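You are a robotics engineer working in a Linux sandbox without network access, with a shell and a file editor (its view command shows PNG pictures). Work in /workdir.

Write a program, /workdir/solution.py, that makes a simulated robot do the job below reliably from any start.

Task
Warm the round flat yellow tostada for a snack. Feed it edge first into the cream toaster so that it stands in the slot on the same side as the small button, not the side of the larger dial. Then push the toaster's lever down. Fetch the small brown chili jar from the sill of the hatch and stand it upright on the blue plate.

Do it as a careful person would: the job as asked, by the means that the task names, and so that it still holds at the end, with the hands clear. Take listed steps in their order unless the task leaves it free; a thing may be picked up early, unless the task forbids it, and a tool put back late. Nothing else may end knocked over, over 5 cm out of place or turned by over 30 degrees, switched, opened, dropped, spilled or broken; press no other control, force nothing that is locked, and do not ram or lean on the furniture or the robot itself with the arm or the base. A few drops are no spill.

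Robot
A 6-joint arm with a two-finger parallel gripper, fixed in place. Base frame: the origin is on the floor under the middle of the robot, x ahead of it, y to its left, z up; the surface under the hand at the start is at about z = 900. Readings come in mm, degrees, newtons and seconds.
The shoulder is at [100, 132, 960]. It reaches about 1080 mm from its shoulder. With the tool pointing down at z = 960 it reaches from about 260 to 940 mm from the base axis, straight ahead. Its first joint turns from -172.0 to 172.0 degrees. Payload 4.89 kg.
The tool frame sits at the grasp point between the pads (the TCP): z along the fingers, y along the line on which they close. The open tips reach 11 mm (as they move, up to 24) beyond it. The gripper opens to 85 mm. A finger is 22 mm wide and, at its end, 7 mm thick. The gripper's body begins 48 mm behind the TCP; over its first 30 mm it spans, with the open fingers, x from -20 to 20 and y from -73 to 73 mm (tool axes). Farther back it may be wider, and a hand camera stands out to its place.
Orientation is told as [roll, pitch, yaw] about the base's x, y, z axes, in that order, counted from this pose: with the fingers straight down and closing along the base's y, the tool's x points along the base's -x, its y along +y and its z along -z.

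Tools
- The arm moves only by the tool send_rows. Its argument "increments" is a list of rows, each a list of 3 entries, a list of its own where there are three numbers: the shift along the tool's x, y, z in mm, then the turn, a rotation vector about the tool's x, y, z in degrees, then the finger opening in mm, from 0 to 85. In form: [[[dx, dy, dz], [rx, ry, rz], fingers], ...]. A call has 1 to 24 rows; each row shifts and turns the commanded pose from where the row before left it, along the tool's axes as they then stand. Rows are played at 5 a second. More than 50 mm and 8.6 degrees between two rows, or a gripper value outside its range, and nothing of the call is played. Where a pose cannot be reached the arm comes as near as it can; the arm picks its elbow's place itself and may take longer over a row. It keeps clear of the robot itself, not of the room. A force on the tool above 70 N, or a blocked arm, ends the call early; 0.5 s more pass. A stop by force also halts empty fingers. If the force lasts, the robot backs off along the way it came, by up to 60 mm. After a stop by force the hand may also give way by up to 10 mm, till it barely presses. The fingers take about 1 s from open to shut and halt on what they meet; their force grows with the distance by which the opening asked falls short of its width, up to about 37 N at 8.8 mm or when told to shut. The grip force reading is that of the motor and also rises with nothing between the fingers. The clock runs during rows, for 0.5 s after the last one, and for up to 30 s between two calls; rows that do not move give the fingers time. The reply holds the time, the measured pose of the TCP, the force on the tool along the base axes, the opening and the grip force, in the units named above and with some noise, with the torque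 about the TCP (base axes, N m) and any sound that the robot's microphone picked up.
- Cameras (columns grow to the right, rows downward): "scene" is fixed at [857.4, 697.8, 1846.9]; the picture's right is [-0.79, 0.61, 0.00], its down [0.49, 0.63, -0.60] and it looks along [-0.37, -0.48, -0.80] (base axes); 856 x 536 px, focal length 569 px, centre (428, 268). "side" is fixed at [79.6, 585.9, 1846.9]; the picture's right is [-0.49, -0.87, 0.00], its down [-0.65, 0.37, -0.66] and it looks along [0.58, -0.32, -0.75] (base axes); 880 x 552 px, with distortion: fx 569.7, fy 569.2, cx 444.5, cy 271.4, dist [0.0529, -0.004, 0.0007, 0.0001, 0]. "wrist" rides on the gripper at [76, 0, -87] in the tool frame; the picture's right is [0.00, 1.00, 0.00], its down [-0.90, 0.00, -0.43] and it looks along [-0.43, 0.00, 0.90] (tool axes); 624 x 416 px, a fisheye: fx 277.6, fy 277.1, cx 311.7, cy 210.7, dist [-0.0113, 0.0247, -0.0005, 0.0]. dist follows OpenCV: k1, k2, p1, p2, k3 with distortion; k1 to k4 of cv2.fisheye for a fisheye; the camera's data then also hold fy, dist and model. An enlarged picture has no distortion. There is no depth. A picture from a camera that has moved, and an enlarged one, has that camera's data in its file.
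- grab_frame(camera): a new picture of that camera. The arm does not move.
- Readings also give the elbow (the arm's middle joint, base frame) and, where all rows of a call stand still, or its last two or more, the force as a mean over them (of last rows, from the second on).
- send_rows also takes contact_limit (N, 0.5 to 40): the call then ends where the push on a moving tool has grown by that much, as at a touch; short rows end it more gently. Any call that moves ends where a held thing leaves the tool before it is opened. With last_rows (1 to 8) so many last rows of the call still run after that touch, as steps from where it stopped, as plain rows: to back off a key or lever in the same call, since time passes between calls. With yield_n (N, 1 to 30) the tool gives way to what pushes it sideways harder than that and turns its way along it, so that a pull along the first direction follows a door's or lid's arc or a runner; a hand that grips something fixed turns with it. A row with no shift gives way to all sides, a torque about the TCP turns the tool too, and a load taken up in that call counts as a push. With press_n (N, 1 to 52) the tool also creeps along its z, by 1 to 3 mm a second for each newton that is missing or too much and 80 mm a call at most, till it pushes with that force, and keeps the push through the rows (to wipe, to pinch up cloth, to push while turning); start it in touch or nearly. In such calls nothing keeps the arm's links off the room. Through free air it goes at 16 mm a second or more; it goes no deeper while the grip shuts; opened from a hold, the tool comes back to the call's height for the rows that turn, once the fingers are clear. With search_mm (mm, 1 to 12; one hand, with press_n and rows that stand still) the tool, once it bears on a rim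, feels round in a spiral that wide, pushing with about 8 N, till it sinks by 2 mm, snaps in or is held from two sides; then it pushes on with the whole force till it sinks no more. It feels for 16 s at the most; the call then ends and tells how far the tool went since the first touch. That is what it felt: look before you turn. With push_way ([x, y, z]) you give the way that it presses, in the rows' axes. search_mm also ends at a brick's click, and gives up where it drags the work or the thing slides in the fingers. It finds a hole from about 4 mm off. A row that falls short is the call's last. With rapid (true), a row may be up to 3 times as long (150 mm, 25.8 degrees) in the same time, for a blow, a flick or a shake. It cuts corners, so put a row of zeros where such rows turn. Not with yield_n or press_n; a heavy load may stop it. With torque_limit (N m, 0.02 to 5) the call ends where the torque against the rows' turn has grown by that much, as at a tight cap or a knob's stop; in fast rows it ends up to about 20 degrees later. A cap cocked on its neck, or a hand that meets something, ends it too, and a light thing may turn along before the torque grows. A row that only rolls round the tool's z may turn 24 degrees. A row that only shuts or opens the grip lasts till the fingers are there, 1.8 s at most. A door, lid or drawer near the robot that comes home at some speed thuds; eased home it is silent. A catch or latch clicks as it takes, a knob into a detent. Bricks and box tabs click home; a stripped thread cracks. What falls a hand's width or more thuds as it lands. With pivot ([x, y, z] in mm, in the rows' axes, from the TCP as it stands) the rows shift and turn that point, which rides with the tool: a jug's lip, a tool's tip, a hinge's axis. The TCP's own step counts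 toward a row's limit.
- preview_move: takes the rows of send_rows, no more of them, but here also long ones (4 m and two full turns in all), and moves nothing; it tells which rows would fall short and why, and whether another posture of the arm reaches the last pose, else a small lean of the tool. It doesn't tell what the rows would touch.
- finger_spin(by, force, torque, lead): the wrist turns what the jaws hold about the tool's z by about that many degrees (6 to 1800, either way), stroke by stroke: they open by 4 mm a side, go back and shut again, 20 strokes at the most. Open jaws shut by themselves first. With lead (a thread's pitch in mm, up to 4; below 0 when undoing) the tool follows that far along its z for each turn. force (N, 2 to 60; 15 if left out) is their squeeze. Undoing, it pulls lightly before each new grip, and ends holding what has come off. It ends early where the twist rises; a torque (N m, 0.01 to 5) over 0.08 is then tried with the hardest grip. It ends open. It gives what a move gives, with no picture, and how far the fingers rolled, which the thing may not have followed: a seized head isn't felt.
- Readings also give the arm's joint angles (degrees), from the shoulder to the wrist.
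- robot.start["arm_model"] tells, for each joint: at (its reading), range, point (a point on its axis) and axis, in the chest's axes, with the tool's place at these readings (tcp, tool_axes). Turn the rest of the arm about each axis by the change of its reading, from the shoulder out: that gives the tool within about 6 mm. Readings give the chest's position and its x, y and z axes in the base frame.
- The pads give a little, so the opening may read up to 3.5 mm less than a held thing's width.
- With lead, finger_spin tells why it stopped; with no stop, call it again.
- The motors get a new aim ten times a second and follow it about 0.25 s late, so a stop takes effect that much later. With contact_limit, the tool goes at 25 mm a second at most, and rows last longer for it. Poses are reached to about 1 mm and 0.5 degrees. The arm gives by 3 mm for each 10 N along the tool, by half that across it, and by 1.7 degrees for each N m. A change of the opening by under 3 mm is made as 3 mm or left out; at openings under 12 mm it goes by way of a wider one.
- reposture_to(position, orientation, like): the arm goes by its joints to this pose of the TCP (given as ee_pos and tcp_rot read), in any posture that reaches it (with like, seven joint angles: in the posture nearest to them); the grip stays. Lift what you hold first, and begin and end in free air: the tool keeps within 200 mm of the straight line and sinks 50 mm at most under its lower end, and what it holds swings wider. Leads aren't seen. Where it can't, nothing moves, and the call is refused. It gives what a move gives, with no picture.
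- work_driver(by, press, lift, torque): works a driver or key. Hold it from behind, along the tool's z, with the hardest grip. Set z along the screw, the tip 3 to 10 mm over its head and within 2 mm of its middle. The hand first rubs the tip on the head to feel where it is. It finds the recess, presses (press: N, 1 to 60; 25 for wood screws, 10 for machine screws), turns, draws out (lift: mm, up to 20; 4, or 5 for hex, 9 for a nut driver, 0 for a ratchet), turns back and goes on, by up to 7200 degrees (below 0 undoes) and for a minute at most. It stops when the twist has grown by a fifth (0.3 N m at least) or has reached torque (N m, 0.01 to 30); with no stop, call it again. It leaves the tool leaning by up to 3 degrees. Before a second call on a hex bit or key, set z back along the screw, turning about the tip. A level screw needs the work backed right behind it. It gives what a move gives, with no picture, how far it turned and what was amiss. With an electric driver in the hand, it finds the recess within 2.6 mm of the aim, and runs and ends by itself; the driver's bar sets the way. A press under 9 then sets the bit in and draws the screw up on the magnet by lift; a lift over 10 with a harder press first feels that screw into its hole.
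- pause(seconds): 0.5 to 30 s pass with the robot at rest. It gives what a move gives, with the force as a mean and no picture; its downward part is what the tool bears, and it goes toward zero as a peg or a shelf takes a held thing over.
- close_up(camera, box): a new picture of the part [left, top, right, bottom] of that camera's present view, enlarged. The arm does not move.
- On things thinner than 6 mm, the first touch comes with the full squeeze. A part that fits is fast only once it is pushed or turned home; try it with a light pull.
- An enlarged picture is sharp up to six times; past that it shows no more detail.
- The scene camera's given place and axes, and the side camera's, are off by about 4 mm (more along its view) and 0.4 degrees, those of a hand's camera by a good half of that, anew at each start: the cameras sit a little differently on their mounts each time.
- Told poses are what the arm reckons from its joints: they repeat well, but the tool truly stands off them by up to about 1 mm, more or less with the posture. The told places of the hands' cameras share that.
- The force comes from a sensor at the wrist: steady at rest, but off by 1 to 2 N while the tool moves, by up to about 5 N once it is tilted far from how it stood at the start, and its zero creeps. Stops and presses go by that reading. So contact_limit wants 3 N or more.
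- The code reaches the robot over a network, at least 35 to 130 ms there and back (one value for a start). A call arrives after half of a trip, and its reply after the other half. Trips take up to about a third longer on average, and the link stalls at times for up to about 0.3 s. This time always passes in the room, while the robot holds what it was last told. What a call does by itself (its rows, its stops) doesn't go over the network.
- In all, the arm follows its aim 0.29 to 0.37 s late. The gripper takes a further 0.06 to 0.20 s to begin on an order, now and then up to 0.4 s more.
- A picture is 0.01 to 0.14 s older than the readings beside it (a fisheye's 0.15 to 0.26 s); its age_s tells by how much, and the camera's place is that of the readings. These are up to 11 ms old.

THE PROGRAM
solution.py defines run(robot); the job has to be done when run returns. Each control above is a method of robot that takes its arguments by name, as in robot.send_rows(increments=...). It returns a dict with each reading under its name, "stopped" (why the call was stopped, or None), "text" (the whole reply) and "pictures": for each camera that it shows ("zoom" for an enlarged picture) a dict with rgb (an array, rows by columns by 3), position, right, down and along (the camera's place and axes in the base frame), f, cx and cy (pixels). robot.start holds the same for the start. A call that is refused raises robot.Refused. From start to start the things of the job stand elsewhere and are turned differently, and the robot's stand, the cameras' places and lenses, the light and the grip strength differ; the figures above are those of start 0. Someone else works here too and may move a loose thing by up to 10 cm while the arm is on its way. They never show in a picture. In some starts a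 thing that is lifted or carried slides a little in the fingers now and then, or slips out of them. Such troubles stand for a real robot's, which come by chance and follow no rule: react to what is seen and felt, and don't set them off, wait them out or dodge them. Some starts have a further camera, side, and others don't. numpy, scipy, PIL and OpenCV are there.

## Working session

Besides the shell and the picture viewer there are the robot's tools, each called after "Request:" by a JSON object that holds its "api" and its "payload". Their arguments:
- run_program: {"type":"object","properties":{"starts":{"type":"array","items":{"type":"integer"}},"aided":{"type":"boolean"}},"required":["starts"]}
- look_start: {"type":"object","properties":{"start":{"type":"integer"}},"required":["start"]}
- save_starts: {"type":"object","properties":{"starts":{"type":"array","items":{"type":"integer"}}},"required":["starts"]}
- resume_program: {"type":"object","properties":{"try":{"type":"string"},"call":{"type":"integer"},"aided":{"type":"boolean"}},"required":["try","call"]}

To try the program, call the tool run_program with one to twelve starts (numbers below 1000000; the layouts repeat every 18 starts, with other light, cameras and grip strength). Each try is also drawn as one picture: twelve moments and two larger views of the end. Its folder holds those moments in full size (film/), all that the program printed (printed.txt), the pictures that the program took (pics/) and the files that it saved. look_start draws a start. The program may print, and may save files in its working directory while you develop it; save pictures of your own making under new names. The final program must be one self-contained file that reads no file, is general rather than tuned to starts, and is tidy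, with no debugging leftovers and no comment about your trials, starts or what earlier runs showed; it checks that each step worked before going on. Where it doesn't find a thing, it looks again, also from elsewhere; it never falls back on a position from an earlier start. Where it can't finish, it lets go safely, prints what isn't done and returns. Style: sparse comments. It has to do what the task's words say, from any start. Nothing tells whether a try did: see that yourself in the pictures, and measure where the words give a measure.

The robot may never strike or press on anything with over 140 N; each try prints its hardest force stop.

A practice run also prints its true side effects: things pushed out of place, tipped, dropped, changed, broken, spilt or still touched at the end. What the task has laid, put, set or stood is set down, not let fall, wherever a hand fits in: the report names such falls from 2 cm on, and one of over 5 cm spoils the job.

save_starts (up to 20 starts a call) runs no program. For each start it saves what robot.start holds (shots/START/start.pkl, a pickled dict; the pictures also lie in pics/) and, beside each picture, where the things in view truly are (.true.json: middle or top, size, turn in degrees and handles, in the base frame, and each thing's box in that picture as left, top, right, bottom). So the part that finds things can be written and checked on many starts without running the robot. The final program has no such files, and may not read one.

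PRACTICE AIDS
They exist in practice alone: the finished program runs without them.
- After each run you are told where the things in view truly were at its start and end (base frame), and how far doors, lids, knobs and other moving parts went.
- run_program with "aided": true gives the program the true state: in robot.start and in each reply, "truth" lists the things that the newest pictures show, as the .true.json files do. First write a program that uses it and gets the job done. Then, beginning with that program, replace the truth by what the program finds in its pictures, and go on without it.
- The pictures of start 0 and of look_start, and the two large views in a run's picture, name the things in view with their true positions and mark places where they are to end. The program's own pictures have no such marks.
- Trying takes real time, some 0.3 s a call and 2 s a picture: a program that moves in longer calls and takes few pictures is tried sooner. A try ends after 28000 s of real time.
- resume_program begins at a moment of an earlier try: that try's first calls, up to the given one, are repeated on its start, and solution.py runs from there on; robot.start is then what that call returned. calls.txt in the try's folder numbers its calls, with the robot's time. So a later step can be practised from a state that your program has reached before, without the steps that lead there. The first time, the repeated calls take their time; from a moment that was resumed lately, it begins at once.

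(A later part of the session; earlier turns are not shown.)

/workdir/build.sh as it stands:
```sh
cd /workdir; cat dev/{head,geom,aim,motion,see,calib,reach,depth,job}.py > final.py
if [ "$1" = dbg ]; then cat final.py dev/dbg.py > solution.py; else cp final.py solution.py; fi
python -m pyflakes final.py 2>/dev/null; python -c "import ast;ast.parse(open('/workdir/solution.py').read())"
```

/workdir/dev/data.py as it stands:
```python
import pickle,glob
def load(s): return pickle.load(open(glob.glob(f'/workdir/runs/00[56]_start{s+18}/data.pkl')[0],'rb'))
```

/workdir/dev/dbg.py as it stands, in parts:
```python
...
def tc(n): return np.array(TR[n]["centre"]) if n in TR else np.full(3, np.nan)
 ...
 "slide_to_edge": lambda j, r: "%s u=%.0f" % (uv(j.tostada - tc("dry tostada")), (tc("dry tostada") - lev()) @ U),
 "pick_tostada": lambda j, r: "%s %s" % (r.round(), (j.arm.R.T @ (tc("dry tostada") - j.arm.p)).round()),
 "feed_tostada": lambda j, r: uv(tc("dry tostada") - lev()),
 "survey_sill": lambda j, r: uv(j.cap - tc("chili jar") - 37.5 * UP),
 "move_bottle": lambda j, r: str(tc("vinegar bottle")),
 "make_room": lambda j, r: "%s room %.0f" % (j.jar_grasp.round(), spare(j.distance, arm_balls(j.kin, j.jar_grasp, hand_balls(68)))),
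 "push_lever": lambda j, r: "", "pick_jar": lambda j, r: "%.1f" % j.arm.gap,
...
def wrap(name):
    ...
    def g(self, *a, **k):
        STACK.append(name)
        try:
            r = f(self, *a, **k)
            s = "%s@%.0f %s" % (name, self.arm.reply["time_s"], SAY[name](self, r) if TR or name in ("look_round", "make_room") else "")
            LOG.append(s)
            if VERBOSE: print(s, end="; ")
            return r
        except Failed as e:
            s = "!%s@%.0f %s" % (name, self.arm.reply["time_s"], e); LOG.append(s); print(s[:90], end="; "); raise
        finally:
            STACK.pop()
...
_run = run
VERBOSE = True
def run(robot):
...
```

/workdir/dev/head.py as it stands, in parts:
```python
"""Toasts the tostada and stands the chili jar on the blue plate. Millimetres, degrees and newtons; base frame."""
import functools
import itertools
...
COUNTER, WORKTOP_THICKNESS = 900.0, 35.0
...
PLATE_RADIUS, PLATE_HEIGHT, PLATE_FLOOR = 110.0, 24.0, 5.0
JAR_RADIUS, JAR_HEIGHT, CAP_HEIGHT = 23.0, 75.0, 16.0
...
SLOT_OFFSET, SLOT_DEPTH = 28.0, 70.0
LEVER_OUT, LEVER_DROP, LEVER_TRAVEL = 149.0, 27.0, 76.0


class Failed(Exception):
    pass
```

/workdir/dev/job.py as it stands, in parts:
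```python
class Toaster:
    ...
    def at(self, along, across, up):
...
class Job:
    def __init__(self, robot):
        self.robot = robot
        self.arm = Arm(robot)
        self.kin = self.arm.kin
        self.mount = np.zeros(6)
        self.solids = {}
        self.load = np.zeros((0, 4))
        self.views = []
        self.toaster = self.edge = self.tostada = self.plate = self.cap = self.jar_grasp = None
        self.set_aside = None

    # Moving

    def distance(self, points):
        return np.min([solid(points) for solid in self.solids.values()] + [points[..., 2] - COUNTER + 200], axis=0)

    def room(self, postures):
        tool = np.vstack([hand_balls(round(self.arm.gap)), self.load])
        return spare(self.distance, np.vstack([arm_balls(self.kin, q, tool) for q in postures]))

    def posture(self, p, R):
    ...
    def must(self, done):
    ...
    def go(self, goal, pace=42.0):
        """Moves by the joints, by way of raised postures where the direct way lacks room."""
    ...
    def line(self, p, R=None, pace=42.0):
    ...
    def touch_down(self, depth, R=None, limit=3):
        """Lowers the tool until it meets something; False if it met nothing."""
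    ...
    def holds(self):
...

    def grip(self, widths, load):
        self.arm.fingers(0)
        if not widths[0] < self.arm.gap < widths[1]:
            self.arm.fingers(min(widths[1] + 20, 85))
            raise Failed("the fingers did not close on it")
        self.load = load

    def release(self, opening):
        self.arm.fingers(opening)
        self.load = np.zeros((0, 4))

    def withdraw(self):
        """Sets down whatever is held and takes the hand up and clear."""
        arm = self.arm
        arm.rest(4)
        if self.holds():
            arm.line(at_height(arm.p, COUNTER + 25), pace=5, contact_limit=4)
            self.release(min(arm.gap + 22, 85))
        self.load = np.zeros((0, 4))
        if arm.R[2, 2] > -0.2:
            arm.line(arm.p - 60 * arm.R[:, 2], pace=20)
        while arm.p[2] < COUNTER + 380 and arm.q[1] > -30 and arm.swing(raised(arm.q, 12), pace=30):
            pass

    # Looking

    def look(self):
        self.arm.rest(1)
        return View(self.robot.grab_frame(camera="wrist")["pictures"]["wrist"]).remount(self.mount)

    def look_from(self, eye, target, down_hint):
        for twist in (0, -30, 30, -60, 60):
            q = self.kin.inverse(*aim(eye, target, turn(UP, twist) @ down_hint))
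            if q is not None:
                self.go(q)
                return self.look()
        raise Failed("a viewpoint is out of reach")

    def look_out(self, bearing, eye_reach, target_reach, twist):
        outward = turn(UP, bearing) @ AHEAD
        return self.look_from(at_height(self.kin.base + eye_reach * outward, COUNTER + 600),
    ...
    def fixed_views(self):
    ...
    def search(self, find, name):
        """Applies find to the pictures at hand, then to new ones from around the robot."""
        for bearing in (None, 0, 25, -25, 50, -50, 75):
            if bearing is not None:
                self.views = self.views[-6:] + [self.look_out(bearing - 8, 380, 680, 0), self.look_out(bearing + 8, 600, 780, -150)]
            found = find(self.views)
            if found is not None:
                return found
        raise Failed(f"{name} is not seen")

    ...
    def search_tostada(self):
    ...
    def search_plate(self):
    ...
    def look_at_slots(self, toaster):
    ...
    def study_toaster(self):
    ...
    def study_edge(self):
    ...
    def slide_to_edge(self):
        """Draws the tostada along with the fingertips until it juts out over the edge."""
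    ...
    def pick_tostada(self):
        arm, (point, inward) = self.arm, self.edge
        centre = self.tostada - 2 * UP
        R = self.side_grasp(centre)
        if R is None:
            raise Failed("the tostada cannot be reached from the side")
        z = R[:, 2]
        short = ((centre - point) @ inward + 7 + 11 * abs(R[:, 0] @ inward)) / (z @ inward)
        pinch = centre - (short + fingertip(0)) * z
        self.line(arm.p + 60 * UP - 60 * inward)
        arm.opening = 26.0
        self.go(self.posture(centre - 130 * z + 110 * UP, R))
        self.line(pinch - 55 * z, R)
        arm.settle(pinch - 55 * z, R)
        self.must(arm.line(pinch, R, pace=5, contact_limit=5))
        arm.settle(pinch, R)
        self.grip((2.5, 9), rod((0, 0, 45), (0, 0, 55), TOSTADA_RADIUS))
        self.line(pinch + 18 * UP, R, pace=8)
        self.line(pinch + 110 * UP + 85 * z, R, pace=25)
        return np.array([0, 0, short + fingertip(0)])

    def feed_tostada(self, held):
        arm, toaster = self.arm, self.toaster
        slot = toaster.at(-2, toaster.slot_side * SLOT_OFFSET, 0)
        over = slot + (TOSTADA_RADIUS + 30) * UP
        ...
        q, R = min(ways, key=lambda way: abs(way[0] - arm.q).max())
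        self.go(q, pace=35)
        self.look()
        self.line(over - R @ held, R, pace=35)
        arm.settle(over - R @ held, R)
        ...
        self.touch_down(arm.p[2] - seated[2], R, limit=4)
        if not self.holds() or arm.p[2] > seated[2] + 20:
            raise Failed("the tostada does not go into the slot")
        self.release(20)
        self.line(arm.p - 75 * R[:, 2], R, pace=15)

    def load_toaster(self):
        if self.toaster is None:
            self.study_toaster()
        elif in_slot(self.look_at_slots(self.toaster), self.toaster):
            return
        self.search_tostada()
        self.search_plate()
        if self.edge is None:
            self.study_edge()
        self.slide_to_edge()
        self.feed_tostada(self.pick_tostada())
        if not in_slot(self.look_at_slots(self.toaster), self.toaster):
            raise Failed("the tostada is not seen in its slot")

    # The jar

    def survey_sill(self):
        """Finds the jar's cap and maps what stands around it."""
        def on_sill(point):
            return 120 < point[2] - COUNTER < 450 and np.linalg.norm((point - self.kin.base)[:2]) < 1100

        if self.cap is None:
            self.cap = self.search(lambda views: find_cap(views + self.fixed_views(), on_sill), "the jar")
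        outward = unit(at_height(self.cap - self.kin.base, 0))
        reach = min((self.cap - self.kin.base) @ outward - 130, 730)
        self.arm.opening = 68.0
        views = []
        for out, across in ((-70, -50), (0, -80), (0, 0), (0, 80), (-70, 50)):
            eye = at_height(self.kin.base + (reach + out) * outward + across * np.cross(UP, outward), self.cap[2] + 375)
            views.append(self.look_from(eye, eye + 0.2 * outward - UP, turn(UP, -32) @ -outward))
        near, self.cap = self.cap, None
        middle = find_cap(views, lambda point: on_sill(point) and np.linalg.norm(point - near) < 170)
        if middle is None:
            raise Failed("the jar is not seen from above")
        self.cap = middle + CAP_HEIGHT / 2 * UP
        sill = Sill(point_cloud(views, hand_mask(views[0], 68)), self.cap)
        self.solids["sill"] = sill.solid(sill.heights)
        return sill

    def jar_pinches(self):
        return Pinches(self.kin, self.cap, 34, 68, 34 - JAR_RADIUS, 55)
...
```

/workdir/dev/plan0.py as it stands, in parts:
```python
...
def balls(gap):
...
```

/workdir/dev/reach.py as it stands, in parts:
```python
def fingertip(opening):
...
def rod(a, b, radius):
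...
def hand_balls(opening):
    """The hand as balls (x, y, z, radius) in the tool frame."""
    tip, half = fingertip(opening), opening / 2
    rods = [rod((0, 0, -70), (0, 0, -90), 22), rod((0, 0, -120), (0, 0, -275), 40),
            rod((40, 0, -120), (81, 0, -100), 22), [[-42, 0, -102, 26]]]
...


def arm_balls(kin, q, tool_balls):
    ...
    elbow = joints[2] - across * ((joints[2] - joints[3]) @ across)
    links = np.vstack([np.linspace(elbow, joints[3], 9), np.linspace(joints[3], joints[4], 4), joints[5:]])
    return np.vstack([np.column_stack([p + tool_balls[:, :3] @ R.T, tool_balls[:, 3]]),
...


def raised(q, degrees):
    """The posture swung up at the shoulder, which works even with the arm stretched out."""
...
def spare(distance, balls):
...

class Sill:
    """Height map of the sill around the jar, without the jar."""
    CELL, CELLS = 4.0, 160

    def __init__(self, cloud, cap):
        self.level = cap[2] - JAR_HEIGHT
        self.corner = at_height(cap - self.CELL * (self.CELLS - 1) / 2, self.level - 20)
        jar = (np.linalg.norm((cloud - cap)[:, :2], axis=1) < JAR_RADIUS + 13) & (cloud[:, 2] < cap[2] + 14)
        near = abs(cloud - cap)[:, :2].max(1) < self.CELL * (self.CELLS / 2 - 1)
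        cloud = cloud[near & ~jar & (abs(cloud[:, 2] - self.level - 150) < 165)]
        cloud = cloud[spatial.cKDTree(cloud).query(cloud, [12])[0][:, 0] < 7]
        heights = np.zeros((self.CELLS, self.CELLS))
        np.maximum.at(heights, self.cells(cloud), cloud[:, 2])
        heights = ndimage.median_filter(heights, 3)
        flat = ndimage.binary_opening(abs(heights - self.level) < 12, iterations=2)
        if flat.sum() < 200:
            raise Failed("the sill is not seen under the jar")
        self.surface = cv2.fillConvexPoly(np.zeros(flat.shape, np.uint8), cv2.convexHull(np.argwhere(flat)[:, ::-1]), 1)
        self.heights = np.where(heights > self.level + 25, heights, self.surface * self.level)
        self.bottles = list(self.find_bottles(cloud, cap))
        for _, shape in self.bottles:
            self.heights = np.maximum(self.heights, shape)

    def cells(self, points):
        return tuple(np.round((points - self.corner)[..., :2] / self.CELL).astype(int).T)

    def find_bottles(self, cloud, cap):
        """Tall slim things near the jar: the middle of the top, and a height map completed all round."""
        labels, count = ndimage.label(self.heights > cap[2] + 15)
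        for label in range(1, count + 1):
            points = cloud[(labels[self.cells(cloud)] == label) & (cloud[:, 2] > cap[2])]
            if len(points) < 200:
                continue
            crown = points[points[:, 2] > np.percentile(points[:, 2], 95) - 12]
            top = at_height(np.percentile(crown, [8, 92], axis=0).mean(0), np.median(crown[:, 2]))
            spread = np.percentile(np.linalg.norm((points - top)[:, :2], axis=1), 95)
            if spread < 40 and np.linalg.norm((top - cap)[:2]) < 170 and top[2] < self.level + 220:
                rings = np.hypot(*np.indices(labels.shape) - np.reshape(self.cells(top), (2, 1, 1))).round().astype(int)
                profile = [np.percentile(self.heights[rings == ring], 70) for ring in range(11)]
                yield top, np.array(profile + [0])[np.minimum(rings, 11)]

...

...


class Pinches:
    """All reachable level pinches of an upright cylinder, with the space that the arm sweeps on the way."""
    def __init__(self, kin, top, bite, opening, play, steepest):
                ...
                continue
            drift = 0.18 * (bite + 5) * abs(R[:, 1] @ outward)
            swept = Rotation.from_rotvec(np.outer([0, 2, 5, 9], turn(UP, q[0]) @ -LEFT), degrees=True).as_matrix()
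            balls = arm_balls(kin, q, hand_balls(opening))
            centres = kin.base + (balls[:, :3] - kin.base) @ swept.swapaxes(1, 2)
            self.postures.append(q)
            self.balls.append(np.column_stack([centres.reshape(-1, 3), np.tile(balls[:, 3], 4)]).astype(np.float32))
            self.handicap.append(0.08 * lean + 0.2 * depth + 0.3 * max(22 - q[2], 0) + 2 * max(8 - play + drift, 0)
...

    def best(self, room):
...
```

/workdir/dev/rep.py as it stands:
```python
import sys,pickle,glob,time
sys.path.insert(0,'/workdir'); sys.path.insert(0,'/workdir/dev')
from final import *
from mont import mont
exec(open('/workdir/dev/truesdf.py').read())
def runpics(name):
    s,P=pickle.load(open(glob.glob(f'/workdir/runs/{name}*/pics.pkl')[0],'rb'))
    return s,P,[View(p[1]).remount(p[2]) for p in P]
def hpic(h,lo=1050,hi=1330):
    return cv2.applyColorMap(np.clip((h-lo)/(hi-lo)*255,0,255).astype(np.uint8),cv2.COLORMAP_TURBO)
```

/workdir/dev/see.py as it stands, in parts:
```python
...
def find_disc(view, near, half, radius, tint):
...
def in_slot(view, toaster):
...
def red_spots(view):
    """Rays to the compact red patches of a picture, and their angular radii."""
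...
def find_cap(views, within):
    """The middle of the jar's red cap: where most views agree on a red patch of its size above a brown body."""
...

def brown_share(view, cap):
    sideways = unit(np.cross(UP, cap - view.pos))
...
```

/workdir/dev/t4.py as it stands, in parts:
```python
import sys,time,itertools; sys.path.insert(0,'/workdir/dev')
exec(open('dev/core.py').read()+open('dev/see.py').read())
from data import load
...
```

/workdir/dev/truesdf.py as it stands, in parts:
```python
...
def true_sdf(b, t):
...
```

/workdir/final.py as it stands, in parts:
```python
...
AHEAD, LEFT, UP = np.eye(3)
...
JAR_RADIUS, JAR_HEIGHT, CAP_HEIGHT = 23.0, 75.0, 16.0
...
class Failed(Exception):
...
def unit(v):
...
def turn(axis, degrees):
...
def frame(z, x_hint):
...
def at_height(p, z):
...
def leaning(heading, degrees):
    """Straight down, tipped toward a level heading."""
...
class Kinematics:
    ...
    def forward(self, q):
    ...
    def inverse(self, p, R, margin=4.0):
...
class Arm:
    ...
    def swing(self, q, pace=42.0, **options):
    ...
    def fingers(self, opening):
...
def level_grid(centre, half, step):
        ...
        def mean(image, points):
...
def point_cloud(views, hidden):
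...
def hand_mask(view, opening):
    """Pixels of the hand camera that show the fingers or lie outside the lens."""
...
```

```bash
cd /workdir; cp -r dev dev_bak2; python - <<'E'
import re
def sub(path, a, b, count=1):
    s=open(path).read()
    assert a in s, (path, a)
    open(path,'w').write(s.replace(a,b,count))

# reach
sub('dev/reach.py', '''np.linspace(joints[3], joints[4], 4), joints[5:]])''', '''np.linspace(joints[3], joints[4], 4)])''')
sub('dev/reach.py', '''rod((0, 0, -120), (0, 0, -275), 40),''', '''rod((0, 0, -120), (0, 0, -275), 41),''')
sub('dev/reach.py', '''            balls = arm_balls(kin, q, hand_balls(opening))
''', '''''')
sub('dev/reach.py', '''            drift = 0.18''', '''            balls = arm_balls(kin, q, hand_balls(opening))
            if np.min(balls[:, 2] - balls[:, 3]) < top[2] - bite - 16:
                continue
            drift = 0.18''')
E
bash build.sh dbg
cat > /tmp/a.py <<'E'
exec(open('/workdir/dev/rep.py').read())
from data import load
d=load(7); print(type(d), d.keys() if hasattr(d,'keys') else [type(x) for x in d])
E
python /tmp/a.py; cat dev/plan1.py dev/truths.py; ls shots | head -30
```

```text
<class 'dict'> dict_keys(['start', 's1', 's2', 'top', 'front', 'edge', 'sill', 'st0', 'st0z', 'st1', 'st1z', 'st2', 'st2z', 'st3', 'st3z', 'st4', 'st4z', 'T'])
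from plan0 import *
B=balls(56); B[B[:,3]==42,3]=39.5
for s in (5,7,9,11,12,13,15,16):
    D=load(s); T=D['T']; K=Kinematics(D['start']); f=true_sdf(T); jar=at_height(T['chili jar']['centre'],1136)
    out=unit(at_height(jar-K.base,0))
    def ev(x):
        tilt,az,roll,dz,dx=x
        h=turn(UP,az)@out; z=np.sin(np.radians(tilt))*h-np.cos(np.radians(tilt))*UP
        R=turn(z,roll)@frame(z,h); p=jar-dz*z-dx*R[:,0]
        d=f(p+B[:,:3]@R.T)-B[:,3]
        return d.min(),abs(np.degrees(np.arcsin(R[2,1]))),K.inverse(p,R,2),B[d.argmin()]
    o=[]
    for bmax in (2,10,20):
        def cost(x):
            c,b,q,_=ev(x)
            return -c+3*max(b-bmax,0)+(100-x[0] if q is None else 3*max(7-q[2],0))
        r=optimize.differential_evolution(cost,[(0,90),(-90,90),(-90,270),(0,14),(-3,3)],seed=0,maxiter=60,popsize=20,polish=False)
        c,b,q,ball=ev(r.x); print(s,bmax,round(c,1),r.x.round(),None if q is None else q.round(),ball.round())
import json,glob
def things(s):
    T={}
    for f in glob.glob(f'/workdir/shots/{s}/pics/*.true.json'):
        for t in json.load(open(f))['things']: T.setdefault(t['name'],{}).update(t)
    return T
0
1
10
11
12
13
14
15
16
17
2
3
4
5
6
7
8
9
```

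```bash
cd /workdir; cat > /tmp/a.py <<'E'
exec(open('/workdir/dev/rep.py').read())
from data import load
rng=np.random.default_rng(int(sys.argv[1]))
for s in range(int(sys.argv[1]),18,2):
    D=load(s); T=D['T']; kin=Kinematics(D['start'])
    b=np.array(T['vinegar bottle']['centre']); t=np.array(T['yellow tin']['centre']); lev=np.array(T['toaster lever']['handles'][0])
    f=true_sdf(b,t); jar=at_height(T['chili jar']['centre'],1145)
    out=[]
    for n in range(7):
        while True:
            c=jar+(n>0)*rng.uniform(50,100)*turn(UP,rng.uniform(0,360))@AHEAD
            u=(c-lev)@U
            if n==0 or (310<u<475 and f(at_height(c,1105))>33): break
        try:
            pin=Pinches(kin,c,34,68,11,80); room=spare(f,pin.balls)
            q,r=pin.best(room); R=kin.forward(q)[1]
            out.append('%3.0f/%2.0f'%(r,np.degrees(np.arccos(-R[2,2]))))
        except Failed: out.append('  --- ')
    print(s,'u=%.0f r=%.0f'%((jar-lev)@U,np.hypot(*(jar-kin.base)[:2])),' '.join(out),flush=True)
E
python /tmp/a.py 0 > /tmp/o0 & python /tmp/a.py 1 > /tmp/o1; wait; sort -n /tmp/o0 /tmp/o1
```

```text
0 u=337 r=804  32/ 5  22/10  23/10  21/25  23/nan  23/ 5  27/ 5
1 u=477 r=886  22/20   8/15   6/25   5/10  12/20  -2/10  -0/ 5
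2 u=340 r=854  23/55  24/15  25/15  23/10   8/25  15/45  13/25
3 u=461 r=945  21/45   2/15   6/25 -13/60 -42/60  31/30 -28/45
4 u=453 r=863  16/10  23/20  -2/10  -3/10  -0/10   8/25   9/15
5 u=492 r=955  14/35  -6/45   0/45 -10/40 -11/20 -12/25  -5/25
6 u=474 r=884  14/20   7/30  -8/20  -3/10  10/30  11/30  -0/25
7 u=400 r=942 -18/30 -22/35 -22/35  23/25 -26/35  14/20  22/30
8 u=320 r=782  32/ 0  42/ 5  21/40   7/20  22/10  23/10  31/10
9 u=479 r=946   5/40 -10/20 -12/25  -5/15   2/25 -11/20 -14/25
10 u=470 r=939  25/30  13/30  19/10  23/20  22/30   9/15  22/25
11 u=465 r=977  -3/35 -20/35  -5/40  -9/30 -22/30 -15/25 -12/30
12 u=457 r=969 -10/35 -24/45  -9/35 -14/30 -11/35  -7/40 -11/30
13 u=481 r=993  -6/45 -12/30 -22/45 -22/40 -20/40 -21/30 -18/35
14 u=316 r=735  25/30   3/35  -5/15  -3/10  18/30  19/20  -8/20
15 u=337 r=814   1/20 -17/25  22/30 -12/25  -9/15 -13/25  -5/15
16 u=475 r=988  -7/40 -12/30 -13/35 -15/30 -14/30 -18/35 -21/30
17 u=414 r=877  15/15  15/25   3/20  24/ 5  23/10  21/ 5  20/25/tmp/a.py:17: RuntimeWarning: invalid value encountered in arccos
  out.append('%3.0f/%2.0f'%(r,np.degrees(np.arccos(-R[2,2]))))
```

```bash
cd /workdir; python - <<'E'
s=open('dev/reach.py').read()
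i=s.index('class Sill:')
s=s[:i]+'''class Sill:
    """What stands around the jar: a height map of the rest, and the nearest bottle, which can be moved."""
    CELL, CELLS = 4.0, 160

    def __init__(self, cloud, cap):
        self.level = cap[2] - JAR_HEIGHT
        self.corner = at_height(cap - self.CELL * (self.CELLS - 1) / 2, self.level - 20)
        jar = (np.linalg.norm((cloud - cap)[:, :2], axis=1) < JAR_RADIUS + 13) & (cloud[:, 2] < cap[2] + 14)
        near = abs(cloud - cap)[:, :2].max(1) < self.CELL * (self.CELLS / 2 - 1)
        cloud = cloud[near & ~jar & (abs(cloud[:, 2] - self.level - 150) < 165)]
        cloud = cloud[spatial.cKDTree(cloud).query(cloud, [12])[0][:, 0] < 7]
        heights = np.zeros((self.CELLS, self.CELLS))
        np.maximum.at(heights, self.cells(cloud), cloud[:, 2])
        heights = ndimage.median_filter(heights, 3)
        flat = ndimage.binary_opening(abs(heights - self.level) < 12, iterations=2)
        if flat.sum() < 200:
            raise Failed("the jar does not stand on a surface")
        self.surface = cv2.fillConvexPoly(np.zeros(flat.shape, np.uint8), cv2.convexHull(np.argwhere(flat)[:, ::-1]), 1)
        self.heights = np.where(heights > self.level + 25, heights, self.surface * self.level)
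        self.bottle = min(self.slim_tops(cloud, cap), key=lambda top: np.linalg.norm(top - cap), default=None)
        if self.bottle is not None:
            rings = np.hypot(*np.indices(flat.shape) - np.reshape(self.cells(self.bottle), (2, 1, 1))).round().astype(int)
            self.profile = np.array([np.percentile(self.heights[rings == ring], 70) for ring in range(11)])
            self.heights = np.where(rings < 12, self.surface * self.level, self.heights)
        filled = self.corner[2] + self.CELL * np.arange(95) <= self.heights[..., None]
        self.field = self.signed_distances(filled)

    def cells(self, points):
        return tuple(np.clip(np.round((points - self.corner)[..., :2] / self.CELL), 0, self.CELLS - 1).astype(int).T)

    def slim_tops(self, cloud, cap):
        labels, count = ndimage.label(self.heights > cap[2] + 15)
        for label in range(1, count + 1):
            points = cloud[(labels[self.cells(cloud)] == label) & (cloud[:, 2] > cap[2])]
            if len(points) < 200:
                continue
            crown = points[points[:, 2] > np.percentile(points[:, 2], 95) - 12]
            top = at_height(np.percentile(crown, [8, 92], axis=0).mean(0), np.median(crown[:, 2]))
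            spread = np.percentile(np.linalg.norm((points - top)[:, :2], axis=1), 95)
            if spread < 40 and np.linalg.norm((top - cap)[:2]) < 260 and top[2] < self.level + 220:
                yield top

    def signed_distances(self, filled):
        return (ndimage.distance_transform_edt(~filled) - ndimage.distance_transform_edt(filled)) * self.CELL

    def to_rest(self, points):
        return ndimage.map_coordinates(self.field, np.moveaxis((points - self.corner) / self.CELL, -1, 0), order=1, cval=200)

    def to_bottle(self, points):
        if self.bottle is None:
            return np.full(points.shape[:-1], 200.0)
        outline = self.corner[2] + self.CELL * np.arange(95) <= np.r_[self.profile, np.zeros(30)][:, None]
        cells = [np.linalg.norm((points - self.bottle)[..., :2], axis=-1), points[..., 2] - self.corner[2]]
        return ndimage.map_coordinates(self.signed_distances(outline), np.divide(cells, self.CELL), order=1, cval=200)

    def distance(self, points):
        return np.minimum(self.to_rest(points), self.to_bottle(points))

    def bottle_shifts(self, cap):
        """Short straight moves that keep the bottle on the sill and off its neighbours."""
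        free = ndimage.distance_transform_edt(self.heights <= self.level) * self.CELL
        borne = ndimage.distance_transform_edt(np.pad(self.surface, 1))[1:-1, 1:-1] * self.CELL
        for length, bearing in itertools.product((38, 70, 100, 140), range(0, 360, 15)):
            shift = length * turn(UP, bearing) @ AHEAD
            way = np.linspace(self.bottle, self.bottle + shift, 15)
            gaps = np.minimum(free[self.cells(way)], np.linalg.norm((way - cap)[:, :2], axis=1) - JAR_RADIUS)
            if borne[self.cells(way[-1])] >= 32 and gaps.min() >= min(gaps[0] - 1, 40):
                yield shift


class Pinches:
    """All reachable level pinches of an upright cylinder, with the space that the arm sweeps on the way."""

    def __init__(self, kin, top, radius, bite, opening, steepest):
        outward = unit(at_height(top - kin.base, 0))
        postures, sweeps, handicaps = [], [], []
        for lean, bearing, flip, depth in itertools.product(range(0, steepest + 1, 5), range(-90, 91, 6), (1, -1), (0, 8)):
            heading = turn(UP, bearing) @ outward
            R = frame(leaning(heading, lean), flip * (heading + UP))
            covered = min(9 / max(abs(R[2, 0]), 0.1), (19 - depth) / -R[2, 2])
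            q = kin.inverse(top - (bite - covered) * UP - depth * R[:, 2], R)
            if q is None or q[2] < 10 or abs(q[4] - 90) > 65:
                continue
            balls = arm_balls(kin, q, hand_balls(opening))
            if np.min(balls[:, 2] - balls[:, 3]) < top[2] - bite - 16:
                continue
            drift = 0.18 * (bite + 5) * abs(R[:, 1] @ outward)
            swept = Rotation.from_rotvec(np.outer([0, 2, 5, 9], turn(UP, q[0]) @ -LEFT), degrees=True).as_matrix()
            centres = kin.base + (balls[:, :3] - kin.base) @ swept.swapaxes(1, 2)
            postures.append(q)
            sweeps.append(np.column_stack([centres.reshape(-1, 3), np.tile(balls[:, 3], 4)]))
            handicaps.append(0.08 * lean + 0.2 * depth + 0.3 * max(22 - q[2], 0) + abs(q[5]) / 200
                             + 2 * max(8 - (opening / 2 - radius) + drift, 0))
        if not postures:
            raise Failed("it stands out of reach")
        self.postures, self.balls, self.handicaps = np.array(postures), np.array(sweeps, np.float32), np.array(handicaps)

    def best(self, room):
        k = np.argmax(np.minimum(room, 22) - self.handicaps)
        return self.postures[k], room[k]
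'''
open('dev/reach.py','w').write(s)
E
cat > /tmp/a.py <<'E'
exec(open('/workdir/dev/rep.py').read())
from data import load
def synth(T,cap):
    b=np.array(T['vinegar bottle']['centre']); t=np.array(T['yellow tin']['centre']); lev=np.array(T['toaster lever']['handles'][0]); k=b+[-104,146,0]
    P=level_grid(cap,330,2.0).reshape(-1,3); u=(P-lev)@U
    z=np.where((u>278)&(u<507),1070.,900)
    rb=np.linalg.norm((P-b)[:,:2],axis=1)
    z=np.where(rb<36,np.interp(rb,[0,18,19,27,33,36],[1218,1218,1196,1188,1175,1150]),z)
    z=np.where(np.linalg.norm((P-t)[:,:2],axis=1)<50,1110,z)
    z=np.where((abs((P-k)@U)<49)&(abs((P-k)@V)<70),1315,z)
    P[:,2]=z; return P
E
cp /tmp/a.py dev/synth.py; bash build.sh dbg
cat >> /tmp/a.py <<'E'
rng=np.random.default_rng(int(sys.argv[1]))
for s in range(int(sys.argv[1]),18,2):
    D=load(s); T=D['T']; kin=Kinematics(D['start'])
    b=np.array(T['vinegar bottle']['centre']); t=np.array(T['yellow tin']['centre']); lev=np.array(T['toaster lever']['handles'][0])
    f=true_sdf(b,t); jar=at_height(T['chili jar']['centre'],1145)
    sill=Sill(synth(T,jar),jar)
    out=[]
    for n in range(7):
        while True:
            c=jar+(n>0)*rng.uniform(50,100)*turn(UP,rng.uniform(0,360))@AHEAD
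            u=(c-lev)@U
            if n==0 or (310<u<475 and f(at_height(c,1105))>33): break
        pin=Pinches(kin,c,23,34,68,70); rest=spare(sill.to_rest,pin.balls)
        r0=pin.best(np.minimum(rest,spare(sill.to_bottle,pin.balls)))[1]
        o='%3.0f'%r0
        if r0<9:
            t0=time.time()
            g=[(pin.best(np.minimum(rest,spare(sill.to_bottle,pin.balls-[*sh,0])))[1],np.linalg.norm(sh)) for sh in sill.bottle_shifts(c)]
            o+='>%d/%d/%d'%(max([a for a,l in g if l<40],default=-99),max([a for a,l in g],default=-99),pin.best(rest)[1])
        out.append('%-13s'%o)
    print(s,' '.join(out),flush=True)
print(time.time()-t0)
E
python /tmp/a.py 0 > /tmp/o0 & python /tmp/a.py 1 > /tmp/o1; wait; sort -n /tmp/o0 /tmp/o1
```

```text
0  31            20            21            21            22            23            28          
0.32549047470092773
1  23             7>20/21/21    7>22/22/21    5>24/25/23   14            -2>22/26/25   -2>20/21/21 
2  21            24            24            22             9>15/39/39   12            17          
3  21             3>11/28/28    7>7/22/22   -16>-15/-15/-16 -50>-49/-49/-49  32           -35>-29/-29/-34
3.058626174926758
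4  17            21            -0>22/24/22   -2>19/27/23    2>23/28/22   10            10          
5  15            -9>-2/-2/-2    1>4/4/4      -4>1/1/1     -10>15/23/23  -17>10/12/12   -4>20/22/21 
6  17             5>6/6/6      -4>13/19/19   -5>20/27/22    7>11/11/11   11             1>9/9/9    
7 -16>1/9/20    -23>4/29/29   -23>5/24/24    21           -23>2/22/22    11            22          
8  27            41            17             6>23/23/23   23            23            27          
9   5>12/14/9    -8>13/21/22  -12>7/14/14    -7>3/4/21      3>23/25/22  -10>17/22/22  -17>5/7/7    
10  26            14            20            23            22            11            21          
11  -2>23/23/22  -17>5/22/23   -11>18/22/22  -13>2/20/21   -23>5/23/24   -13>1/14/22   -14>0/14/15  
12 -12>16/23/23  -27>-16/-16/-16 -11>7/22/22   -17>-4/9/12   -15>1/15/15    -6>12/21/20  -14>-2/15/15 
13  -5>23/31/26  -15>-1/12/16  -26>-11/-11/-12 -26>-3/-3/-3  -23>1/1/1     -21>4/17/22   -21>0/0/0    
14  24             1>11/22/22   -3>10/21/22   -6>7/22/22    13            17           -10>12/17/17 
15  -1>19/23/23  -18>6/9/9      22           -18>7/12/12    -7>8/22/21   -14>6/16/16    -6>5/19/21  
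16  -6>19/28/24  -11>16/18/18  -16>5/11/16   -16>-3/6/9    -17>-3/10/12  -20>-1/1/4    -23>7/19/19  
17  23            16             4>21/23/23   22            23            24            23          
```

```bash
cd /workdir; python - <<'E'
def sub(path, a, b, count=1):
    s=open(path).read()
    assert a in s, (path, a)
    open(path,'w').write(s.replace(a,b,count))
def between(path, a, b, new):
    s=open(path).read()
    i=s.index(a); j=s.index(b,i) if b else len(s)
    open(path,'w').write(s[:i]+new+s[j:])

sub('dev/head.py','import functools','import contextlib\nimport functools')
sub('dev/head.py','LEVER_OUT, LEVER_DROP, LEVER_TRAVEL = 149.0, 27.0, 76.0\n','''LEVER_OUT, LEVER_DROP, LEVER_TRAVEL = 149.0, 27.0, 76.0
JAR_OPENING, BOTTLE_OPENING, SMALL_SHIFT = 68.0, 64.0, 42.0
NO_LOAD = np.zeros((0, 4))
''')

sub('dev/see.py','''def brown_share(''','''def cap_near(view, cap):
    """The top of the upright jar in one close picture, given its height and roughly its place."""
    found = []
    for ray, size in zip(*red_spots(view)):
        steep, level = -ray[2], np.hypot(*ray[:2])
        by_size = np.sqrt(JAR_RADIUS * (JAR_RADIUS * abs(steep) + 2 * CAP_HEIGHT * level / np.pi)) / size
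        by_height = (view.pos[2] - cap[2] + CAP_HEIGHT / 2) / max(steep, 0.01)
        if abs(by_size - by_height) < 0.15 * by_size + 6 / max(steep, 0.01):
            found.append(at_height(view.pos + ray * (by_height if steep > 0.45 else by_size), cap[2]))
    return min((top for top in found if np.linalg.norm(top - cap) < 140), key=lambda top: np.linalg.norm(top - cap), default=None)


def brown_share(''')

J='dev/job.py'
between(J,'        self.load = np.zeros((0, 4))\n        self.views','    # Moving','''        self.load, self.taken_at = NO_LOAD, None
        self.views = []
        self.toaster = self.edge = self.tostada = self.plate = self.cap = self.sill = self.jar_grasp = None
        self.in_hand = None
        self.set_aside = []

''')
between(J,'    def grip(self','    # Looking','''    def grip(self, widths, load):
        self.arm.fingers(0)
        if not widths[0] < self.arm.gap < widths[1]:
            self.arm.fingers(min(widths[1] + 20, 85))
            raise Failed("the fingers did not close on it")
        self.load, self.taken_at = load, self.arm.q

    def release(self, opening):
        self.arm.fingers(opening)
        self.load = NO_LOAD

    def above(self, q, height):
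        return raised(q, np.degrees(height / np.linalg.norm((self.kin.forward(q)[0] - self.kin.base)[:2])))

    def withdraw(self):
        """Takes the hand up and clear."""
        arm = self.arm
        arm.rest(3)
        if not self.holds():
            self.load = NO_LOAD
            if arm.R[2, 2] > -0.2:
                arm.line(arm.p - 60 * arm.R[:, 2], pace=20)
        for _ in range(6):
            if arm.p[2] < COUNTER + 380 and arm.q[1] > -30:
                arm.swing(self.above(arm.q, 140), pace=30)

    def let_go(self):
        """Returns whatever is still held to where it was taken, or else sets it down below."""
        arm = self.arm
        if self.holds():
            with contextlib.suppress(Failed):
                self.go(self.above(self.taken_at, 110), pace=30)
                self.must(arm.swing(self.above(self.taken_at, 20), pace=15))
            arm.line(at_height(arm.p, COUNTER), pace=4, contact_limit=4)
            self.release(min(arm.gap + 22, 85))
            self.withdraw()

    def attempt(self, step, tries=4):
        """Runs a step until it works, looking afresh each time. Returns the last trouble, or None."""
        for _ in range(tries):
            try:
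                return step()
            except (Failed, self.robot.Refused) as error:
                trouble = str(error)
            self.views, self.sill, self.jar_grasp = [], None, None
            self.withdraw()
        self.let_go()
        return trouble

''')
sub(J,'''            found = find(self.views)
            if found is not None:''','''            found = find(self.views) if self.views else None
            if found is not None:''')
sub(J,'''        return np.array([0, 0, short + fingertip(0)])

    def feed_tostada(self, held):
        arm, toaster = self.arm, self.toaster
''','''        self.in_hand = np.array([0, 0, short + fingertip(0)])

    def feed_tostada(self):
        arm, toaster, held = self.arm, self.toaster, self.in_hand
''')
sub(J,'''        self.go(q, pace=35)
        self.look()
        self.line(over''','''        self.go(q, pace=35)
        self.line(over''')
sub(J,'''        if not self.holds() or arm.p[2] > seated[2] + 20:
            raise''','''        if not self.holds() or arm.p[2] > seated[2] + 20:
            self.line(over - R @ held, R, pace=15)
            self.toaster = None
            raise''')
between(J,'    def load_toaster',None,'''    def load_toaster(self):
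        if self.toaster is None:
            self.study_toaster()
        if not self.holds():
            if self.in_hand is not None and in_slot(self.look_at_slots(self.toaster), self.toaster):
                return
            self.search_tostada()
            self.search_plate()
            if self.edge is None:
                self.study_edge()
            self.slide_to_edge()
            self.pick_tostada()
        self.feed_tostada()
        if not in_slot(self.look_at_slots(self.toaster), self.toaster):
            raise Failed("the tostada is not seen in its slot")

    # The jar

    def survey_sill(self):
        """Finds the jar's cap and maps what stands around it."""
        def on_sill(point):
            return 120 < point[2] - COUNTER < 450 and np.linalg.norm((point - self.kin.base)[:2]) < 1100

        if self.cap is None:
            self.cap = self.search(lambda views: find_cap(views + self.fixed_views(), on_sill), "the jar")
        outward = unit(at_height(self.cap - self.kin.base, 0))
        reach = np.clip((self.cap - self.kin.base) @ outward - 130, 420, 730)
        self.arm.opening = JAR_OPENING
        views = []
        for out, across in ((-70, -50), (0, -80), (0, 0), (0, 80), (-70, 50)):
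            eye = at_height(self.kin.base + (reach + out) * outward + across * np.cross(UP, outward), self.cap[2] + 375)
            views.append(self.look_from(eye, eye + 0.2 * outward - UP, turn(UP, -32) @ -outward))
        near, self.cap = self.cap, None
        middle = find_cap(views, lambda point: np.linalg.norm(point - near) < 170)
        if middle is None:
            raise Failed("the jar is not seen from above")
        self.cap = middle + CAP_HEIGHT / 2 * UP
        self.sill = Sill(point_cloud(views, hand_mask(views[0], JAR_OPENING)), self.cap)
        self.solids["sill"] = self.sill.distance

    def shifted(self):
        return sum((shift for _, shift in self.set_aside), np.zeros(3))

    def make_room(self):
        """Plans the jar's grasp; a bottle that stands in its way is set aside first."""
        if self.sill is None:
            self.survey_sill()
        sill = self.sill
        pinches = Pinches(self.kin, self.cap, JAR_RADIUS, 34, JAR_OPENING, 70)
        q, room = pinches.best(spare(self.distance, pinches.balls))
        if room < 9 and sill.bottle is not None:
            rest = spare(sill.to_rest, pinches.balls)
            options = []
            for shift in sill.bottle_shifts(self.cap):
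                freed, gained = pinches.best(np.minimum(rest, spare(sill.to_bottle, pinches.balls[..., :4] - [*shift, 0])))
                far = np.linalg.norm(self.shifted() + shift) > SMALL_SHIFT
                if gained > room + 4:
                    options.append((min(gained, 16) + gained / 50 - 6 * far - np.linalg.norm(shift) / 50, shift, freed, gained))
            for _, shift, freed, gained in sorted(options, key=lambda option: -option[0])[:6]:
                if self.move_bottle(shift):
                    q, room = freed, gained
                    break
        if room < -6:
            raise Failed("there is no room for the hand at the jar")
        self.jar_grasp = q

    def move_bottle(self, shift):
        """False if the bottle cannot be taken and set down that way."""
        sill = self.sill
        pinches = Pinches(self.kin, sill.bottle, 16, 22, BOTTLE_OPENING, 35)
        room = np.minimum(spare(sill.to_rest, pinches.balls), spare(sill.to_rest, pinches.balls + [*shift, 0]))
        for k, q in enumerate(pinches.postures):
            p, R, _ = self.kin.forward(q)
            there = self.kin.inverse(p + shift + 6 * UP, R)
            if there is None or there[2] < 12 or self.kin.inverse(p + 6 * UP, R) is None:
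                room[k] = -100
        q, room = pinches.best(room)
        if room < 5:
            return False
        self.set_aside.append((self.carry_low(q, shift), shift))
        return True

    def carry_low(self, q, shift):
        """Takes the bottle at posture q and shifts it, just clear of the sill all the way. Returns the last posture."""
        arm = self.arm
        p, R, _ = self.kin.forward(q)
        arm.opening = BOTTLE_OPENING
        self.go(self.above(q, 110))
        self.must(arm.swing(self.above(q, 38), pace=25))
        self.must(arm.swing(q, pace=5, contact_limit=5))
        self.grip((15, 45), rod((0, 0, 0), (0, 0, 1), 5))
        try:
            self.line(p + 5 * UP, R, pace=5)
            self.line(p + shift + 5 * UP, R, pace=10)
            if not (self.touch_down(14, R) and self.holds()):
                raise Failed("the bottle is not felt on the sill")
        except Failed:
            arm.line(arm.p - 10 * UP, R, pace=3, contact_limit=3)
            raise
        finally:
            self.release(BOTTLE_OPENING)
        if self.sill is not None and self.sill.bottle is not None:
            self.sill.bottle = self.sill.bottle + shift
        self.must(arm.swing(self.above(arm.q, 110), pace=25))
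        return self.posture(p + shift, R)

    def reach_over_jar(self):
        """Brings the open fingers just over the jar, following it if it is no longer where it was."""
        arm = self.arm
        for _ in range(3):
            if self.jar_grasp is None:
                self.make_room()
            q, self.jar_grasp = self.jar_grasp, None
            arm.opening = JAR_OPENING
            self.go(self.above(q, 160))
            self.must(arm.swing(self.above(q, 50), pace=30))
            seen = cap_near(self.look(), self.cap)
            if seen is not None and np.linalg.norm(seen - self.cap) < 7:
                return q
            self.must(arm.swing(self.above(q, 200), pace=35))
            seen = cap_near(self.look(), self.cap)
            if seen is None:
                break
            self.cap = seen
        raise Failed("the jar is not between the fingers")

    def pick_jar(self):
        arm = self.arm
        q = self.reach_over_jar()
        p, R, _ = self.kin.forward(q)
        self.must(arm.swing(q, pace=5, contact_limit=5))
        upright = R.T @ UP
        foot = R.T @ (self.cap - JAR_HEIGHT * UP - p)
        self.grip((40, 50), rod(foot + 55 * upright, foot + 5 * upright, JAR_RADIUS + 3))
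        self.in_hand = R, foot
        self.must(arm.swing(self.above(q, 30), pace=12))
        self.must(arm.swing(self.above(q, 190), pace=30))

    def place_jar(self):
        arm, (R, foot) = self.arm, self.in_hand
        floor = at_height(self.plate, COUNTER + PLATE_FLOOR)
        options = []
        for yaw in range(0, 360, 10):
            turned = turn(UP, yaw) @ R
            p = floor - turned @ foot
            postures = [self.kin.inverse(p + offset, turned) for offset in (0 * UP, 40 * UP, 60 * UP - 170 * turned[:, 2])]
            if all(q is not None and abs(q[4] - 90) < 55 and q[2] < 140 for q in postures):
                options.append((abs(postures[2] - arm.q).max() - 3 * min(self.room(postures[1:]), 15), postures[2], turned))
        if not options:
            raise Failed("the plate is out of reach")
        _, q, R = min(options, key=lambda option: option[0])
        self.go(q, pace=35)
        plate = find_disc(self.look(), self.plate, 150, PLATE_RADIUS, blueness)
        if plate is not None:
            self.plate = plate
        floor = at_height(self.plate, COUNTER + PLATE_FLOOR)
        self.line(floor + 36 * UP - R @ foot, R, pace=30)
        self.look()
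        if not self.touch_down(50, R):
            raise Failed("the plate is not felt")
        self.release(JAR_OPENING)
        self.cap = floor + JAR_HEIGHT * UP
        self.line(arm.p + 50 * UP - 30 * R[:, 2], R, pace=20)
        self.go(q)
        self.look()

    def serve_jar(self):
        if self.plate is None:
            self.search_plate()
        if not self.holds():
            self.pick_jar()
        self.place_jar()

    def tidy_up(self):
        while np.linalg.norm(self.shifted()) > SMALL_SHIFT:
            q, shift = self.set_aside[-1]
            self.carry_low(q, -shift)
            self.set_aside.pop()


def run(robot):
    job = Job(robot)
    job.attempt(job.look_round)
    troubles = {"the tostada is not in the toaster": job.attempt(job.load_toaster)}
    # The slow part of fetching the jar comes first, so that the job ends while the toaster still runs.
    job.attempt(job.make_room, tries=1)
    troubles["the lever is not down"] = "the toaster is not loaded" if any(troubles.values()) else job.attempt(job.push_lever)
    troubles["the jar is not on the plate"] = job.attempt(job.serve_jar)
    troubles["the bottle is not back in its place"] = job.attempt(job.tidy_up, tries=2)
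    job.withdraw()
    for what, why in troubles.items():
        if why:
            print(f"Not done: {what} ({why}).")
''')
sub(J,'pinches.balls[..., :4] - ','pinches.balls - ')
D='dev/dbg.py'
sub(D,'''"pick_tostada": lambda j, r: "%s %s" % (r.round(), (j.arm.R.T @ (tc("dry tostada") - j.arm.p)).round()),''','''"pick_tostada": lambda j, r: "%s" % ((j.arm.R.T @ (tc("dry tostada") - j.arm.p) - j.in_hand).round()),''')
sub(D,'''"make_room": lambda j, r: "%s room %.0f" % (j.jar_grasp.round(), spare(j.distance, arm_balls(j.kin, j.jar_grasp, hand_balls(68)))),''','''"make_room": lambda j, r: "room %.0f" % (spare(j.distance, arm_balls(j.kin, j.jar_grasp, hand_balls(68)))),''')
sub(D,'VERBOSE = True','VERBOSE = False')
sub(D,'''            if VERBOSE: print(s, end="; ")''','''            if VERBOSE or name in ("move_bottle", "make_room", "push_lever", "place_jar"): print(s, end="; ")''')
sub(D,'''"move_bottle": lambda j, r: str(tc("vinegar bottle")),''','''"move_bottle": lambda j, r: str(j.shifted().round()),''')
E
bash build.sh dbg; cat > /tmp/a.py <<'E'
exec(open('/workdir/dev/rep.py').read())
s,P,Vs=runpics('013')
print(cap_near(Vs[31],np.array([532,816,1141.])),cap_near(Vs[27],np.array([532,816,1141.])))
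E
python /tmp/a.py
```

```text
[ 532.79231744  815.94226449 1141.        ] [ 531.98872143  816.15514981 1141.        ]
```

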